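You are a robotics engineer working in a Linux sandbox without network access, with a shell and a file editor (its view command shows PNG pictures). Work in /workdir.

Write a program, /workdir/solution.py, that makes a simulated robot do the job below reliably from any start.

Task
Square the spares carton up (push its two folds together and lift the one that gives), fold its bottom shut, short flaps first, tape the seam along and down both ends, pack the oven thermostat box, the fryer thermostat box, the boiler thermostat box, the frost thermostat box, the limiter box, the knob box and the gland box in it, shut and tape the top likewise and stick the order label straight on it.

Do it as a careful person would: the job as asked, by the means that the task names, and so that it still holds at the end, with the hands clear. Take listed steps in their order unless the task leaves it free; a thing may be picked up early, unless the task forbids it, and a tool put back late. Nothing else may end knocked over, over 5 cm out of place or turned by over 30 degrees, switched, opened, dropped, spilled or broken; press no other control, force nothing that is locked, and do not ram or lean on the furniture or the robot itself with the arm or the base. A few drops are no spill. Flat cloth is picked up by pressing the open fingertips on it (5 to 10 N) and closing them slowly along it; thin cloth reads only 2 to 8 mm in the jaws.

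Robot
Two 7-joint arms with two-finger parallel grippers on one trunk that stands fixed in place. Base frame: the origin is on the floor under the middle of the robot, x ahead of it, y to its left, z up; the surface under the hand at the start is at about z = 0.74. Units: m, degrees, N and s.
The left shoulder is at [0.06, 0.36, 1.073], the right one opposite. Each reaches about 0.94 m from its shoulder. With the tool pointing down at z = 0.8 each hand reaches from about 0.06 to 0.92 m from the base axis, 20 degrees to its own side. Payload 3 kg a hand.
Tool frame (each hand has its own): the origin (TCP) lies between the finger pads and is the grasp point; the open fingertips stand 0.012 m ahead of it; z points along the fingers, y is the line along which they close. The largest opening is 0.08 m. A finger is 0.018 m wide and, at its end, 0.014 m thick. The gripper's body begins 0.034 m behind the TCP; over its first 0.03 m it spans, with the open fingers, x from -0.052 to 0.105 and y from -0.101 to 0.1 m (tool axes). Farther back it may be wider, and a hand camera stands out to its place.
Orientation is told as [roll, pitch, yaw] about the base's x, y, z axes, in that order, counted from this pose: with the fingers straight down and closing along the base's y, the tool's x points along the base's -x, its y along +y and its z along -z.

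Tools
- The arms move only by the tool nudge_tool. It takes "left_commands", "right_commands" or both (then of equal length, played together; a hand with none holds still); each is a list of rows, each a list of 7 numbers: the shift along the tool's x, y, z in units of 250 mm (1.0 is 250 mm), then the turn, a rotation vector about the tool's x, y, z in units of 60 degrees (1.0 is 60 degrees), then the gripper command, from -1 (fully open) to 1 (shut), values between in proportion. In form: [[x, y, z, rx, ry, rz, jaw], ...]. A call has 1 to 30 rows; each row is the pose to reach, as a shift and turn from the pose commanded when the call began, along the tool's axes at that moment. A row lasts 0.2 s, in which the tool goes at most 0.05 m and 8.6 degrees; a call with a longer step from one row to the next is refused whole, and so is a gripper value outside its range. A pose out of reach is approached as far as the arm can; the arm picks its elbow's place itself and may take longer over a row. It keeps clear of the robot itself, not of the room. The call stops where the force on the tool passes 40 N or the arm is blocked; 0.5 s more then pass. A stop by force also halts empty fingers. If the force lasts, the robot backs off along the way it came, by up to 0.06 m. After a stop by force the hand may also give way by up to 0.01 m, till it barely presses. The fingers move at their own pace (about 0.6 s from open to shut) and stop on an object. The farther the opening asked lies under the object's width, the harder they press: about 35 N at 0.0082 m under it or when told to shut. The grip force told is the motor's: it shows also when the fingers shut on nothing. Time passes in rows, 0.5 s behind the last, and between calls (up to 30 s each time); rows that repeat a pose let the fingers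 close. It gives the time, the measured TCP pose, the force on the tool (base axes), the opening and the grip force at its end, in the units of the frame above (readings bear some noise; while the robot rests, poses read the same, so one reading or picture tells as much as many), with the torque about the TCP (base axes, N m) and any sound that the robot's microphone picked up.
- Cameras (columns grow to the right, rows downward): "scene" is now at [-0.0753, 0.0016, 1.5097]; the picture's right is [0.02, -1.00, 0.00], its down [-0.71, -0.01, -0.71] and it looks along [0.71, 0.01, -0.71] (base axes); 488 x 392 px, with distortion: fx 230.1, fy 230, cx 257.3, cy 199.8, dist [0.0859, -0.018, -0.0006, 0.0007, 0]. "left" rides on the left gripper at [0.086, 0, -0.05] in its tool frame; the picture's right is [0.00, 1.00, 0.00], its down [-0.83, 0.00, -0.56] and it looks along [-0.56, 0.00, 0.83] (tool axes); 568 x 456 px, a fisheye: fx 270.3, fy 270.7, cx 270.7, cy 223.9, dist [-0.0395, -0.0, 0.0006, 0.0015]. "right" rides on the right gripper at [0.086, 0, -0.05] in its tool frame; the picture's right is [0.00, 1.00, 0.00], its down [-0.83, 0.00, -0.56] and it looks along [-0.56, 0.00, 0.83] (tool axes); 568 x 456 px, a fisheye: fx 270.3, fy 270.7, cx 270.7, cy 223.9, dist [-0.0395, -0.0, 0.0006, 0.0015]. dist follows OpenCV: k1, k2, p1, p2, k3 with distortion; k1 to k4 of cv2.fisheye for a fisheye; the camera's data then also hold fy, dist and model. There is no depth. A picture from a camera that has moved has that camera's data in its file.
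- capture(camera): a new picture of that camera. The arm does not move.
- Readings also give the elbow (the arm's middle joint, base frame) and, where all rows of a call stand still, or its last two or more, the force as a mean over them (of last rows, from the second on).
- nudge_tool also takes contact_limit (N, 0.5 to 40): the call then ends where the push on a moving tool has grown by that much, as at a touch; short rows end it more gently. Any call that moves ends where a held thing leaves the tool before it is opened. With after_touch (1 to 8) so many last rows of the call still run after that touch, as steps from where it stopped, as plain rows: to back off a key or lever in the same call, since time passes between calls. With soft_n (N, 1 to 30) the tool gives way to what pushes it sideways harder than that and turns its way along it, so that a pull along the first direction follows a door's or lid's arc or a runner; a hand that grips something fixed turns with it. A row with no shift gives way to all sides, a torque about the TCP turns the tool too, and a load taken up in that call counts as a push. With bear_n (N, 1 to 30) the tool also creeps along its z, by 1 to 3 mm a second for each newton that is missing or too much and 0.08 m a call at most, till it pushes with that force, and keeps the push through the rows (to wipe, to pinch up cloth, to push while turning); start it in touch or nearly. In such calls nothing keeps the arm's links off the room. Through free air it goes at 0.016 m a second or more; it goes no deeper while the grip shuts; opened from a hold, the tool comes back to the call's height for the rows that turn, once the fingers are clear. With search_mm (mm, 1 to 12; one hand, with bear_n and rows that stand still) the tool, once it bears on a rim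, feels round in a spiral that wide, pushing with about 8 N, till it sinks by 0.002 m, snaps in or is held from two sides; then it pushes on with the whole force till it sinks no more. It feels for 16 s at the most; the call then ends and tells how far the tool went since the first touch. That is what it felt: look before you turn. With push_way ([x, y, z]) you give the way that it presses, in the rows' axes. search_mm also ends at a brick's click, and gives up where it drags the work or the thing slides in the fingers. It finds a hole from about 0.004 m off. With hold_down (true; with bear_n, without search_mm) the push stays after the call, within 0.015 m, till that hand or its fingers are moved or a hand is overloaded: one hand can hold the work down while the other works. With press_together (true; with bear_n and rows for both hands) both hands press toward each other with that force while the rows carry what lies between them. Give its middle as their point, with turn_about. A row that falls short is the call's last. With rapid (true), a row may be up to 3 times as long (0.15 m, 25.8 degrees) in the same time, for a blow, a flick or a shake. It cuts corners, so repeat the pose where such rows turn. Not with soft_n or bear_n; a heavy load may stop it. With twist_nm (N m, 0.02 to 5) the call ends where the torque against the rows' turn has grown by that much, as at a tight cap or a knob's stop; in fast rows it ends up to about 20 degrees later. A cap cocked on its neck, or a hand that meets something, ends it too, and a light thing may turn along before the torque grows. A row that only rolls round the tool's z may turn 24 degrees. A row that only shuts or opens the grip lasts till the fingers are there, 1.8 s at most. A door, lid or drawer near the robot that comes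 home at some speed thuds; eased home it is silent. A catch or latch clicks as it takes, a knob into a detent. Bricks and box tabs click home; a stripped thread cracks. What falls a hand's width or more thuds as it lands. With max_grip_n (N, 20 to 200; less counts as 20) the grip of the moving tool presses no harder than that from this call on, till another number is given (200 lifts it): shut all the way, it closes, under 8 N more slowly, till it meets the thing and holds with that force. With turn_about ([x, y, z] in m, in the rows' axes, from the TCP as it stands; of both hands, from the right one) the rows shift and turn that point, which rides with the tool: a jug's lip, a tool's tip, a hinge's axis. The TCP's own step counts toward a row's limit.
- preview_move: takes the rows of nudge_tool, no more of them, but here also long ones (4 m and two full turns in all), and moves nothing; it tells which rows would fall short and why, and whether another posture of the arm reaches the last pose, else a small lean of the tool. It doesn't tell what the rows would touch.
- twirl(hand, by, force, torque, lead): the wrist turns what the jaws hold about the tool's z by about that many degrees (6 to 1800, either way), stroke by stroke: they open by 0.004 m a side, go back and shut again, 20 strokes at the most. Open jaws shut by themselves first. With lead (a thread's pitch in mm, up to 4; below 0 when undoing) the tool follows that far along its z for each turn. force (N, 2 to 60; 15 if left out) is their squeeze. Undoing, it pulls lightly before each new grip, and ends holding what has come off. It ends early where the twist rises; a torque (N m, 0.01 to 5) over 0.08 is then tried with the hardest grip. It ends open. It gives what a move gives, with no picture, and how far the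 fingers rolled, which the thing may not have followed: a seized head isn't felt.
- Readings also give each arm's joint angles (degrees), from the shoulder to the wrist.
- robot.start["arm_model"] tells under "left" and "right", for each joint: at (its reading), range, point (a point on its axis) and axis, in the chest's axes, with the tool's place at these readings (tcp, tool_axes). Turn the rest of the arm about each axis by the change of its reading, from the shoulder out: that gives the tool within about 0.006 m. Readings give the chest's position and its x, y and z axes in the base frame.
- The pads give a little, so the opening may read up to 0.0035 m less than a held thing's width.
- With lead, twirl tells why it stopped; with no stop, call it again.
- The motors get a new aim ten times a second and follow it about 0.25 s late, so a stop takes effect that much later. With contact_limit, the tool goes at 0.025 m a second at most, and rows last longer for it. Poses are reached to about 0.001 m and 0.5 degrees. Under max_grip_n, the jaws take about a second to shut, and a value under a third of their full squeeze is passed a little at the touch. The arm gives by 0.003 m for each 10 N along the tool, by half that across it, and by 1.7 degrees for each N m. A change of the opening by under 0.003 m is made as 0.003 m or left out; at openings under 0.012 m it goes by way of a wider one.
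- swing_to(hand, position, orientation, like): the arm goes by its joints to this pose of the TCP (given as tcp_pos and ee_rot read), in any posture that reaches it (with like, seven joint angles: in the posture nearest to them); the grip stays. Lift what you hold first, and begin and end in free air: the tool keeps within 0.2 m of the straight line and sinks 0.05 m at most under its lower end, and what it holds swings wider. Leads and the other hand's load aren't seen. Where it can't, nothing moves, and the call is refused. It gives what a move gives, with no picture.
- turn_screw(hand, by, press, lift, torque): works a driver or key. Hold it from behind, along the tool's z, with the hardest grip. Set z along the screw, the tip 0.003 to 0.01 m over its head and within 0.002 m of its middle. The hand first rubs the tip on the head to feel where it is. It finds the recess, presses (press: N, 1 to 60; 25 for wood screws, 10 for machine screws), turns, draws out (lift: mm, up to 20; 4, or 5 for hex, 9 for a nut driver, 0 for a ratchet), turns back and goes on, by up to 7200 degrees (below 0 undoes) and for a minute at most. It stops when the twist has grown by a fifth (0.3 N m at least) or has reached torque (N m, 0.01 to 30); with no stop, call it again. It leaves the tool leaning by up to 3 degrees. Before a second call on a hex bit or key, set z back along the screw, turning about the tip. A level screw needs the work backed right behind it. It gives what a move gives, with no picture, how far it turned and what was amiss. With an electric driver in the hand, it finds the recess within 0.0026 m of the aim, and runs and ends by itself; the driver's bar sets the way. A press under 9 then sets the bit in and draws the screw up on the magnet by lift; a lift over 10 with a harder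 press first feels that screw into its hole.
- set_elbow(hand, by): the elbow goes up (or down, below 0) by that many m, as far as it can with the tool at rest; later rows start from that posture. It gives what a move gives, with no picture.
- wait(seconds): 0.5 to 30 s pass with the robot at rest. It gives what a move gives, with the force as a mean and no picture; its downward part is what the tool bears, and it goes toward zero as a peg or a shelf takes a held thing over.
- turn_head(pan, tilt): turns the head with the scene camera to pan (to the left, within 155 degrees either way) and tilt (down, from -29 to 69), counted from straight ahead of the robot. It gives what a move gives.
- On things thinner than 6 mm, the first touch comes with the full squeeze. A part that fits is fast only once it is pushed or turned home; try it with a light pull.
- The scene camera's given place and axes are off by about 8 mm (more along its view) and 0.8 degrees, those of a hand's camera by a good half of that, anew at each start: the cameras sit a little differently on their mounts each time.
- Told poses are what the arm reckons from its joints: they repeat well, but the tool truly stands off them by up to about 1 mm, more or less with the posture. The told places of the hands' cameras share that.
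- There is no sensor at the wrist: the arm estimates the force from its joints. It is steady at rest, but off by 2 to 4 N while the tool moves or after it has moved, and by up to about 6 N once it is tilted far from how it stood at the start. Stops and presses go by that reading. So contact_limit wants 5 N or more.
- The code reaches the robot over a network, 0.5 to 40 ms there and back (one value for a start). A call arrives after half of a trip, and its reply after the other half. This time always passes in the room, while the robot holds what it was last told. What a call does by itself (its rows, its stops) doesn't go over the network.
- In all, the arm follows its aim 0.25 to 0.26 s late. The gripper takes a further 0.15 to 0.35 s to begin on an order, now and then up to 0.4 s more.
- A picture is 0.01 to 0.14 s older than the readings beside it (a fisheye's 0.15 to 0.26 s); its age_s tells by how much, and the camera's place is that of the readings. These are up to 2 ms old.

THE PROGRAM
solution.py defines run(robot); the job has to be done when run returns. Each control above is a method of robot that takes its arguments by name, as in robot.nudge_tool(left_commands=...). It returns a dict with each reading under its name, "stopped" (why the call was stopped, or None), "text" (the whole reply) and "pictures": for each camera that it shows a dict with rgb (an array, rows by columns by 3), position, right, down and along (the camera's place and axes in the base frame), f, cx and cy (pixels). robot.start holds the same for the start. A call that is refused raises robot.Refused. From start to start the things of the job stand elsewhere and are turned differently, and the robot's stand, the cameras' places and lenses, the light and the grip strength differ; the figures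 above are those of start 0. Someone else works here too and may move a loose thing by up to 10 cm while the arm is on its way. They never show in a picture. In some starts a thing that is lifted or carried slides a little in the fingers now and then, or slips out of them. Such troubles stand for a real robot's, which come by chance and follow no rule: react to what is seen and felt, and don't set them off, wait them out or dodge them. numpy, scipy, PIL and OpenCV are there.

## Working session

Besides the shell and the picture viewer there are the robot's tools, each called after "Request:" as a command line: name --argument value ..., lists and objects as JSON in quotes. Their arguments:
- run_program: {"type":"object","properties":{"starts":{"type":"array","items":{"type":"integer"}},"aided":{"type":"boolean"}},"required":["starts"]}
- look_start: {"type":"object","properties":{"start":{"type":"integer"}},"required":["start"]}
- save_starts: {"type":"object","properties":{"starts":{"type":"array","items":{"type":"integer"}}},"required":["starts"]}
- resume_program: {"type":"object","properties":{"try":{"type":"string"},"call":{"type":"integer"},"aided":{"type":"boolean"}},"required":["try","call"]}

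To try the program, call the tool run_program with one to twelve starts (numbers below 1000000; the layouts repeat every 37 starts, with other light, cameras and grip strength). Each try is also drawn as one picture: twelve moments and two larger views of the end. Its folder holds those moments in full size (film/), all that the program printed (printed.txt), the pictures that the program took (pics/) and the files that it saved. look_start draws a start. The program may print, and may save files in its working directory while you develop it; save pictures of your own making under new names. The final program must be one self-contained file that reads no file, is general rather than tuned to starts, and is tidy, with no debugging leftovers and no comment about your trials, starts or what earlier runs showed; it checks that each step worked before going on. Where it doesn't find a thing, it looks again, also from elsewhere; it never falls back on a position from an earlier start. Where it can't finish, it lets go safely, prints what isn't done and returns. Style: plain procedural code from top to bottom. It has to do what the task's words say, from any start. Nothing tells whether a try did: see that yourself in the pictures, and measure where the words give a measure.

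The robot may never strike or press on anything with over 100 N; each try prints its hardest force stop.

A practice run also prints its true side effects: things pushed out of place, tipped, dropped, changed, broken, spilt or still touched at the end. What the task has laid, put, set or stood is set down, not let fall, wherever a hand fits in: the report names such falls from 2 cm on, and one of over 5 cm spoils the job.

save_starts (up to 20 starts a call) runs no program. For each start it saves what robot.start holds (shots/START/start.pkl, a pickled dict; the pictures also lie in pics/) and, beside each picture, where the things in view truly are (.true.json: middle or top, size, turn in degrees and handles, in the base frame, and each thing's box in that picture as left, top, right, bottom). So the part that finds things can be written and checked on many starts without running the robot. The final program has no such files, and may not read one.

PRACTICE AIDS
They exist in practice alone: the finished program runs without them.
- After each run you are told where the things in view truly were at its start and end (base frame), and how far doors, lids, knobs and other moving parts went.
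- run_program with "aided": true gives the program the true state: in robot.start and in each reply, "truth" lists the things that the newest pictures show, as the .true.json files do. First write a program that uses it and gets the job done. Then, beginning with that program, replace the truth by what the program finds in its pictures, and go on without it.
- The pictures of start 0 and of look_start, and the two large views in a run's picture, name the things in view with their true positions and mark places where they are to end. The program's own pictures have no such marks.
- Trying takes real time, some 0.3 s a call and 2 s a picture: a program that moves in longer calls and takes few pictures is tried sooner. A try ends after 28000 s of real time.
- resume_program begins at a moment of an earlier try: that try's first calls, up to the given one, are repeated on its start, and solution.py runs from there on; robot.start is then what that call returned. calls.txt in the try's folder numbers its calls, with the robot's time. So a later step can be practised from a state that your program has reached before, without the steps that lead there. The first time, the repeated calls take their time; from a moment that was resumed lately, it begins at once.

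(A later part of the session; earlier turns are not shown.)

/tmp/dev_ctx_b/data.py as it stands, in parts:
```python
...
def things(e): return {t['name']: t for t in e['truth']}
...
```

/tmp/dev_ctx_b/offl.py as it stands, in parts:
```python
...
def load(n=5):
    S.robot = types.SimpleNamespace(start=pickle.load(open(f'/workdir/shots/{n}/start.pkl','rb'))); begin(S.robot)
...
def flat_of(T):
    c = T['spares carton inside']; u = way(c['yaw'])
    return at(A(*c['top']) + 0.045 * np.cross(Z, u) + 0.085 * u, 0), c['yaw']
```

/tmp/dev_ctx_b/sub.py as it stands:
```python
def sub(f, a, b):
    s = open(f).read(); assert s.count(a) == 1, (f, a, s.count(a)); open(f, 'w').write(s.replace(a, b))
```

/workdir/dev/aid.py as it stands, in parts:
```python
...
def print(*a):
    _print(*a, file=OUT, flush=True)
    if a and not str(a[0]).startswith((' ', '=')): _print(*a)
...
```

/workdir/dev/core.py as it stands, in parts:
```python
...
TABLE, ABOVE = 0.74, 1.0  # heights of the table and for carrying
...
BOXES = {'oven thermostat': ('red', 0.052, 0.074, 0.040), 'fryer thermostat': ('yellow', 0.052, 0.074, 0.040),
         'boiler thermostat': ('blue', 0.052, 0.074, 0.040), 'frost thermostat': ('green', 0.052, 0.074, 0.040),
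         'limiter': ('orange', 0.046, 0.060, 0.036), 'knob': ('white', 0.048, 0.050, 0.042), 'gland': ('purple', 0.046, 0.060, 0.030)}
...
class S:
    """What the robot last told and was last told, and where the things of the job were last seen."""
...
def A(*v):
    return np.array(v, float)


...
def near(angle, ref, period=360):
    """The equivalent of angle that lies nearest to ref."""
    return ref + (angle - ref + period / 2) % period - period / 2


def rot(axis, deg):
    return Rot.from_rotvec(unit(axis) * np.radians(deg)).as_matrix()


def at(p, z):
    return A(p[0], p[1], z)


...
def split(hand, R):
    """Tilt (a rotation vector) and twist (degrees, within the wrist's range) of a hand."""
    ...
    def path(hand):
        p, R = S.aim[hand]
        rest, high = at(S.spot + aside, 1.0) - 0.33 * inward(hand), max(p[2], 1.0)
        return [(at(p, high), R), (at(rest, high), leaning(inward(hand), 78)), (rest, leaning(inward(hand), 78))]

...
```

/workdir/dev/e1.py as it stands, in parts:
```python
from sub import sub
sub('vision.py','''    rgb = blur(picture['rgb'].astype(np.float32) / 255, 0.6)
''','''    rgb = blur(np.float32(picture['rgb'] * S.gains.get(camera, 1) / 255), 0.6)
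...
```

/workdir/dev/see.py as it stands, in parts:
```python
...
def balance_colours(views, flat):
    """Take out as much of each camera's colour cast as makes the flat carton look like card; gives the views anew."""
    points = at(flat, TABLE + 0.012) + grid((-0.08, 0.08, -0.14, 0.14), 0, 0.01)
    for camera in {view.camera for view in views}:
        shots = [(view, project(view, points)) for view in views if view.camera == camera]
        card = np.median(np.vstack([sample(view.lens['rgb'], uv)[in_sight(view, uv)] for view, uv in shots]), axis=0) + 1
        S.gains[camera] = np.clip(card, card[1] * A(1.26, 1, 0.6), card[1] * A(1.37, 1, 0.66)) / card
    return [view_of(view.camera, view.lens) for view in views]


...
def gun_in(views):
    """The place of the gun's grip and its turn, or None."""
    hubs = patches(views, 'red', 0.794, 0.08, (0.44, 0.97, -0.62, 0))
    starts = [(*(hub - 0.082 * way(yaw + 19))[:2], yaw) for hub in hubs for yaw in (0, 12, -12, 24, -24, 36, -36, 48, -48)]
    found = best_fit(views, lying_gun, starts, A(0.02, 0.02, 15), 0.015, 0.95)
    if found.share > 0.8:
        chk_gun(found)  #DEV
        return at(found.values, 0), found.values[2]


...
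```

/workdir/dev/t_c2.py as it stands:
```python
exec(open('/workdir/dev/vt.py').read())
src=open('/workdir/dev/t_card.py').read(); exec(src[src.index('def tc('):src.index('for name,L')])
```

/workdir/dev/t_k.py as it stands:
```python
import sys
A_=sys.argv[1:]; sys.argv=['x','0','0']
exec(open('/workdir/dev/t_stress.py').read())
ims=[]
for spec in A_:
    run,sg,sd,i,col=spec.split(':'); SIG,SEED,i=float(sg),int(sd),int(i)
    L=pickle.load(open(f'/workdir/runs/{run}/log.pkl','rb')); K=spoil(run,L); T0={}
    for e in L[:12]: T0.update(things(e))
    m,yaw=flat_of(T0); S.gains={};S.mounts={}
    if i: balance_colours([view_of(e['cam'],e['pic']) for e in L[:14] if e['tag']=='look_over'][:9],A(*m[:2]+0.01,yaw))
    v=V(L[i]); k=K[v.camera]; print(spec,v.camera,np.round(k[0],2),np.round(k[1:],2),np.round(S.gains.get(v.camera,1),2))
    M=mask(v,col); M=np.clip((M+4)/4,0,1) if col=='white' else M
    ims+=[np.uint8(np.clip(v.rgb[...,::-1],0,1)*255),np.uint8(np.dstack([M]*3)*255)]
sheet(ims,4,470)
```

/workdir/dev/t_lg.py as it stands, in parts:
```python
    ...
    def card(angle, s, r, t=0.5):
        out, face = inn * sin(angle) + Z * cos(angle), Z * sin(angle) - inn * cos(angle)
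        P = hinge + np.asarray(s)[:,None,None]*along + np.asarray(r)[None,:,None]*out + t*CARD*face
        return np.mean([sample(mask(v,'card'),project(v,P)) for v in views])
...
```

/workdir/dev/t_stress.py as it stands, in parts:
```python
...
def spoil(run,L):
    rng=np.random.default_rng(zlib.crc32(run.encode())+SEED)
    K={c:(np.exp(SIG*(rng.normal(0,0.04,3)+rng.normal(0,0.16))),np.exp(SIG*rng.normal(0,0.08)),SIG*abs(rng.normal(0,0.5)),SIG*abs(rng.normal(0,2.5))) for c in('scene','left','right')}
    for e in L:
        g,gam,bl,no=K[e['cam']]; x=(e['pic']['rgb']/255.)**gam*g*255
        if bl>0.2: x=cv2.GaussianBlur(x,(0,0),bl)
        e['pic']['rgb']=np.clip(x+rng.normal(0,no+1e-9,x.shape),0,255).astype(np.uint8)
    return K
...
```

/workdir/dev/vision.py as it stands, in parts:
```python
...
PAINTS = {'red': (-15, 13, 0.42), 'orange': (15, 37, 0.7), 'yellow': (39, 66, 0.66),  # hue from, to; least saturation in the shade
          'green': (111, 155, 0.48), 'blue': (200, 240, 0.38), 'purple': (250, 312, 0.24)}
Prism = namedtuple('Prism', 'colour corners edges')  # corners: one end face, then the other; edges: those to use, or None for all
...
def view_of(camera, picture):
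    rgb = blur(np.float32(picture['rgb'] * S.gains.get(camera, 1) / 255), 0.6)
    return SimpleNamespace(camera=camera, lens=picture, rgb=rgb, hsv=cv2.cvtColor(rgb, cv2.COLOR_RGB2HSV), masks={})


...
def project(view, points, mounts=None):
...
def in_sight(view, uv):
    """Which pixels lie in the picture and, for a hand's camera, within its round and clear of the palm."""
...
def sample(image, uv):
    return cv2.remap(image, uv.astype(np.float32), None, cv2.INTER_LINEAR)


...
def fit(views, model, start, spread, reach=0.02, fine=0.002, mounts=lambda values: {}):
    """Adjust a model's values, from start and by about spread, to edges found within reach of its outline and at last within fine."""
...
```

```bash
cd /workdir/dev; PYTHONPATH=. python3 - <<'E'
from sub import sub
sub('see.py',"""        S.gains[camera] = np.clip(card, card[1] * A(1.26, 1, 0.6), card[1] * A(1.37, 1, 0.66)) / card
""","""        S.gains[camera] = np.clip(card, *np.minimum(256, card[1] * A((1.26, 1, 0.6), (1.37, 1, 0.66)))) / card
""")
E
python3 t_stress.py 1.5 2 '113_start40' '113_start54' '112_start92' '110_start54' '110_start63' '112_start69'; python3 t_k.py 110_start54:1.5:3:81:card 110_start54:1.5:3:11:purple 112_start93:1.5:3:13:red 112_start104:1:1:27:red 112_start92:1.5:2:11:white 112_start81:1.5:3:111:white
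```

```text
113_start40 cams0: find_boxes11:fry0.70/105 find_boxes11:lim0.61/127 find_boxes55:lim0.62/514 lay_label108:False label_on_carton111:False label_on_carton114:False
113_start54 cams0: find_boxes11:lim0.70/132 slide89:none lay_label103:False label_on_carton106:False label_on_carton109:False
112_start92 find_boxes11:kno0.96/226 find_carton83:True
110_start54 gun29:False gun87:False gun92:False
110_start63 slide33:none slide90:none
112_start69 slide36:none
{'flat': '0/6', 'cams': '2/6', 'corner': '0/6', 'find_boxes': '5/82', 'pick': '0/53', 'gun': '3/23', 'folds': '0/6', 'find_carton': '1/139', 'slide': '4/12', 'seam': '0/4', 'end': '0/8', 'shorts': '0/36', 'longs': '0/36', 'stow': '0/43', 'label_on_carton': '4/18', 'label': '0/6', 'lay_label': '2/7'}
110_start54:1.5:3:81:card right [1.46 1.34 1.45] [1.16 0.24 0.47] [1.   1.   0.95]
110_start54:1.5:3:11:purple left [0.87 0.92 0.78] [0.91 0.68 3.49] [1.08 1.   1.04]
112_start93:1.5:3:13:red right [1.32 1.42 1.38] [1.34 0.   5.8 ] [1.04 1.   1.03]
112_start104:1:1:27:red right [0.7  0.72 0.68] [0.9  0.68 4.53] [1.03 1.   1.  ]
112_start92:1.5:2:11:white left [1.24 1.08 1.11] [0.86 0.41 2.77] [0.93 1.   0.94]
112_start81:1.5:3:111:white left [1.57 1.98 1.66] [0.95 1.05 0.39] [1.   1.   1.07]
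```

View /workdir/view/a.png

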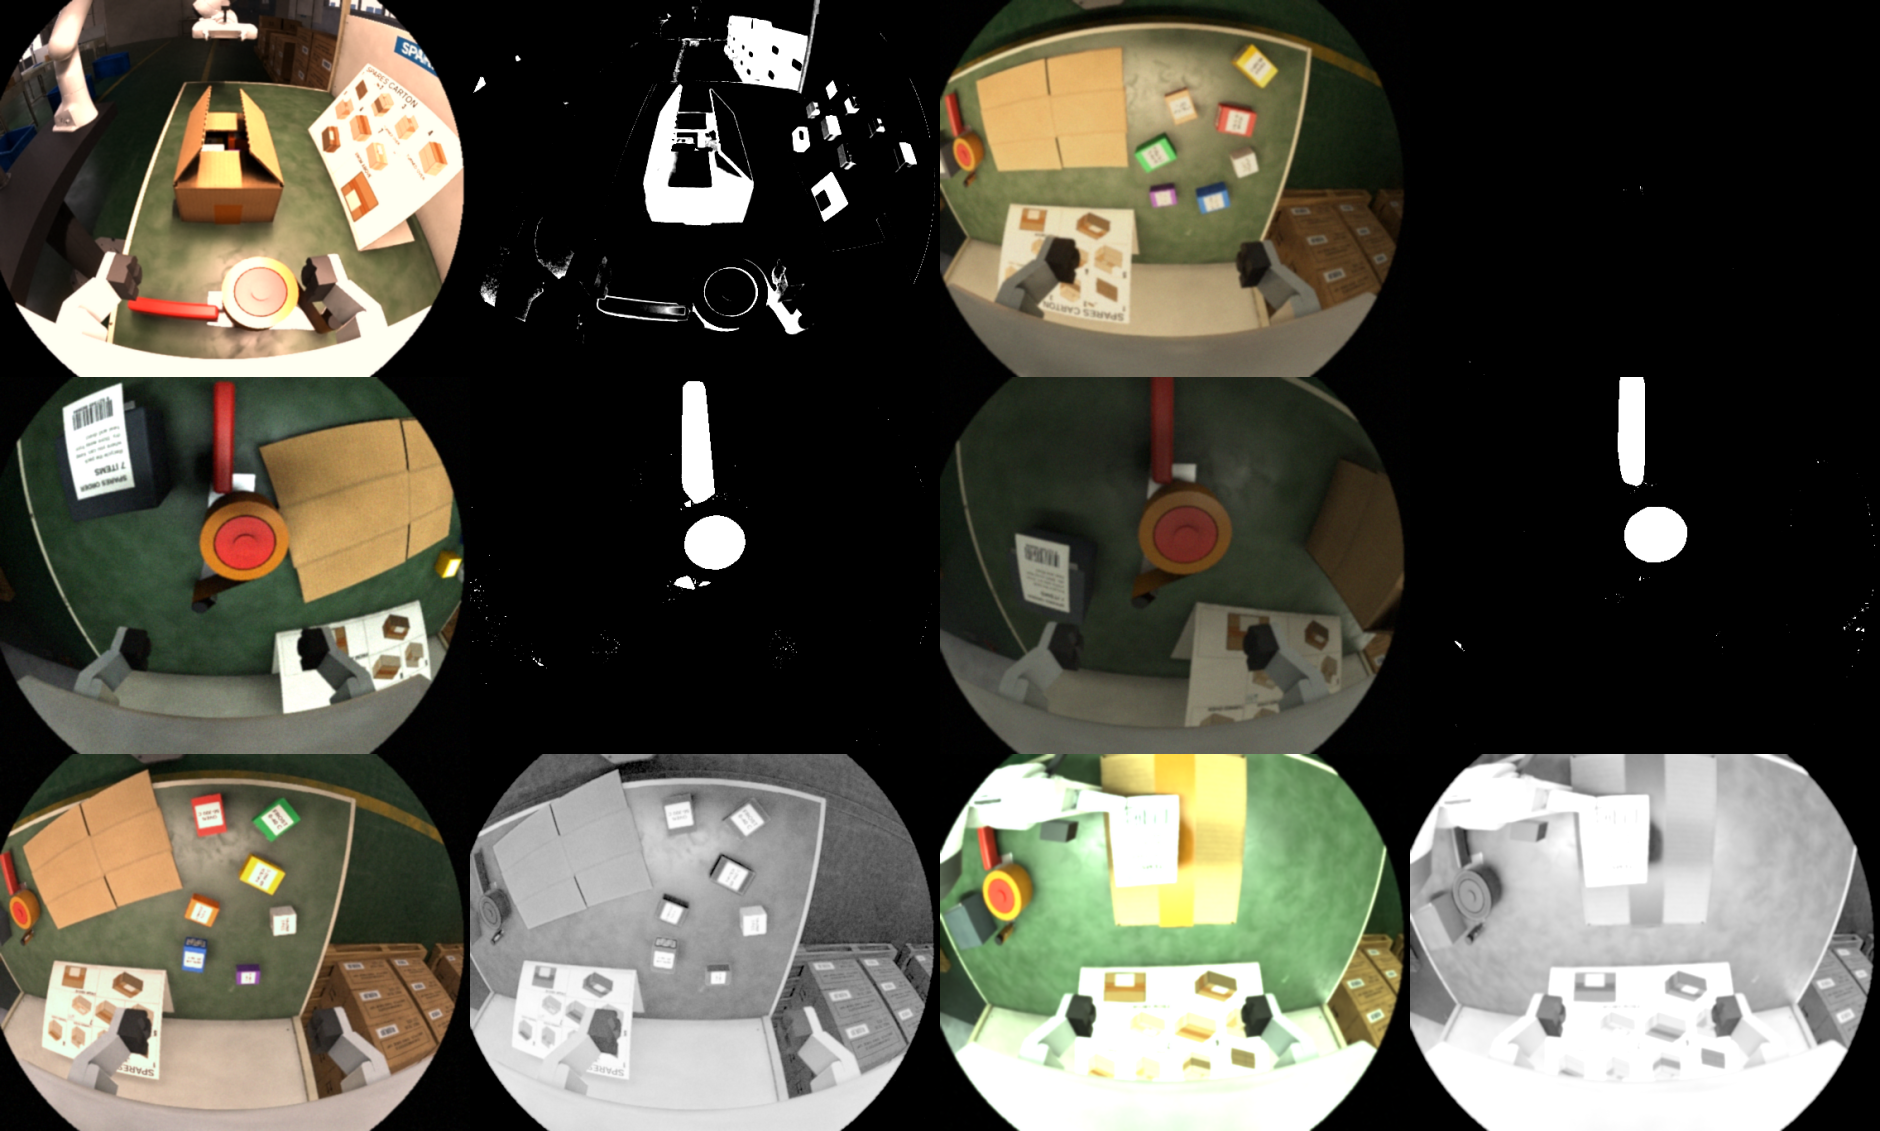

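```bash
cd /workdir/dev; cat > t_hue.py <<'E'
import sys
A_=sys.argv[1:]; sys.argv=['x',A_[0],A_[1]]
exec(open('/workdir/dev/t_stress.py').read())
def one(f):
    run,L=f.split('/')[-2],pickle.load(open(f,'rb')); R=[]; G=[]; spoil(run,L); T0={}
    for e in L[:12]: T0.update(things(e))
    m,yaw=flat_of(T0); S.gains={};S.mounts={}
    balance_colours([view_of(e['cam'],e['pic']) for e in L[:14] if e['tag']=='look_over'][:9],A(*m[:2]+0.01,yaw))
    for i,e in enumerate(L):
        T=things(e)
        if e['tag'] in('find_boxes','pick'):
            v=V(e)
            for n,(col,a,b,c) in BOXES.items():
                t=T.get(n+' box')
                if not t or t['centre'][2]>0.764 or t['tilt']>5 or col=='white': continue
                P=at(t['centre'],TABLE+c)+np.array([A(x*(a/2-0.004),y*(b/2-0.004),0) for x in(-1,0,1) for y in(-1,1)])@rot(Z,t['yaw']).T
                uv=project(v,P[None])
                if in_sight(v,uv).all() and np.linalg.norm(P[0]-v.lens['position'])<0.5:
                    h=sample(v.hsv,uv)[0]; lo,hi,_=PAINTS[col]; R.append((run,col,np.median(near(h[:,0],(lo+hi)/2)),np.median(h[:,1]),np.median(h[:,2])))
        if e['tag']=='find_gun' and T.get('red tape gun',{}).get('tilt',9)<5:
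            v=V(e); t=T['red tape gun']; st=[*(A(*t['centre'])+rot(Z,t['yaw'])@A(-0.042,-0.017,0))[:2],t['yaw']]
            F=[fit([v],lying_gun,st,A(0.02,0.02,15),0.015,fine) for fine in(0.002,0.004,0.006)]
            G.append([x.share for x in F]+[1000*np.linalg.norm(x.values[:2]-st[:2]) for x in F]+[abs(x.values[2]-st[2]) for x in F])
    return R,G
fs=[f for pat in ('113_*','112_*','110_*') for f in sorted(glob.glob(f'/workdir/runs/{pat}/log.pkl')) if __import__('os').path.getsize(f)>4e7]
with Pool(2) as P: O=P.map(one,fs)
R=sum([o[0] for o in O],[]); G=np.array(sum([o[1] for o in O],[]))
for col in PAINTS:
    M=np.array([np.median([r[2:] for r in R if r[1]==col and r[0]==run],0) for run in {r[0] for r in R if r[1]==col}])
    print(col,PAINTS[col],'hue',np.round(np.percentile(M[:,0],[0,5,50,95,100])),'sat',np.round(np.percentile(M[:,1],[0,5,50]),2))
print(np.round(np.percentile(G,[0,3,10,50,90,100],axis=0),2))
E
python3 t_hue.py 0 0; python3 t_hue.py 1.2 5
```

```text
red (-15, 13, 0.42) hue [3. 3. 4. 7. 8.] sat [0.62 0.65 0.78]
orange (15, 37, 0.7) hue [21. 21. 24. 31. 33.] sat [0.43 0.55 0.82]
yellow (39, 66, 0.66) hue [43. 44. 47. 50. 52.] sat [0.67 0.72 0.79]
green (111, 155, 0.48) hue [120. 123. 131. 134. 135.] sat [0.47 0.51 0.66]
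blue (200, 240, 0.38) hue [217. 218. 220. 221. 222.] sat [0.54 0.56 0.66]
purple (250, 312, 0.24) hue [272. 272. 280. 295. 300.] sat [0.3  0.36 0.51]
[[0.9  0.93 0.96 0.23 0.23 0.23 0.   0.   0.  ]
 [0.95 0.96 0.98 0.78 0.77 0.76 0.01 0.01 0.01]
 [0.97 0.98 1.   1.05 1.02 0.99 0.04 0.05 0.05]
 [0.99 1.   1.   1.72 1.71 1.7  0.26 0.26 0.25]
 [1.   1.   1.   2.77 2.76 2.77 0.6  0.6  0.6 ]
 [1.   1.   1.   4.14 4.15 4.15 0.91 0.9  0.9 ]]
red (-15, 13, 0.42) hue [ 2.  2.  4.  7. 14.] sat [0.55 0.66 0.77]
orange (15, 37, 0.7) hue [19. 20. 24. 31. 58.] sat [0.28 0.56 0.8 ]
yellow (39, 66, 0.66) hue [43. 43. 47. 58. 67.] sat [0.62 0.65 0.79]
green (111, 155, 0.48) hue [102. 118. 131. 133. 137.] sat [0.38 0.48 0.66]
blue (200, 240, 0.38) hue [203. 216. 220. 223. 224.] sat [0.29 0.51 0.67]
purple (250, 312, 0.24) hue [265. 271. 278. 306. 324.] sat [0.31 0.33 0.49]
[[0.69 0.63 0.73 0.22 0.22 0.21 0.   0.   0.  ]
 [0.87 0.87 0.9  0.75 0.75 0.74 0.01 0.01 0.02]
 [0.93 0.92 0.96 1.1  1.08 1.03 0.05 0.05 0.05]
 [0.98 0.99 1.   1.68 1.66 1.65 0.25 0.25 0.26]
 [1.   1.   1.   2.75 2.75 2.76 0.6  0.6  0.59]
 [1.   1.   1.   4.16 4.16 4.17 0.96 0.95 0.95]]
```

```bash
cd /workdir/dev; PYTHONPATH=. python3 - <<'E'
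from sub import sub
sub('vision.py',"'purple': (250, 312, 0.24)","'purple': (250, 324, 0.24)")
sub('see.py',"A(0.02, 0.02, 15), 0.015, 0.95)","A(0.02, 0.02, 15), 0.015, 0.95, 0.006)")
E
cat m.py; cat sm.sh; ./m.py - 0 9 4
```

```text
#!/usr/bin/env python3
# m.py [RUN FROM [UNTIL [PATIENCE]]] : dev build, resuming at a stage of an earlier run ('-' = from the start)
import sys, pickle, glob
a = sys.argv[1:] + [None] * 4; FROM, UNTIL, PAT = int(a[1] or 0), int(a[2] or 9), int(a[3] or 4); CALL, STATE = 0, None
if a[0] and a[0] != '-':
    CALL, STATE = pickle.load(open(sorted(glob.glob(f'/workdir/runs/{a[0]}*/stages.pkl'), key=len)[0], 'rb'))[FROM]; print('call', CALL)
src = ''.join(open('/workdir/dev/' + f + '.py').read() for f in 'core aid vision see job pack gun label steps main'.split())
open('/workdir/solution.py', 'w').write(src + f'FROM, UNTIL, PATIENCE, CALL, STATE = {FROM}, {UNTIL}, {PAT}, {CALL}, {STATE!r}\n')
compile(src, 'solution', 'exec')
#!/bin/bash
# sm.sh RUN : compact summary of all starts of a run
for d in $(ls -d /workdir/runs/$1_start*/ | sort -V); do echo -n "$(basename $d): "
awk '/^   touch/{printf "t%.1f ",$2*1000} /^   strain/{printf "s%.0f ",$2*1000} /^   folds/{printf "f%s ",$2} /^   force/{printf "F%.0f ",$2} /^   slide/{gsub(/[\[\]]/,""); printf "sl%s/%s ",$2,$4} /^   laid/{gsub(/[\[\]]/,""); printf "laid%s,%s,%s ",$2,$3,$5} /^   aside/{if($2>0)printf "aside%s ",$2} /^   cameras/{printf "c%s ",$2} /FINAL/{sub(/.*FINAL label/,""); printf "%s",$0} END{print ""}' $d/log.txt
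grep -E "TROUBLE|BOX.*(none|True)" $d/log.txt | sed 's/ qL.*//' | cut -c1-150 | head -${2:-4}; done
```

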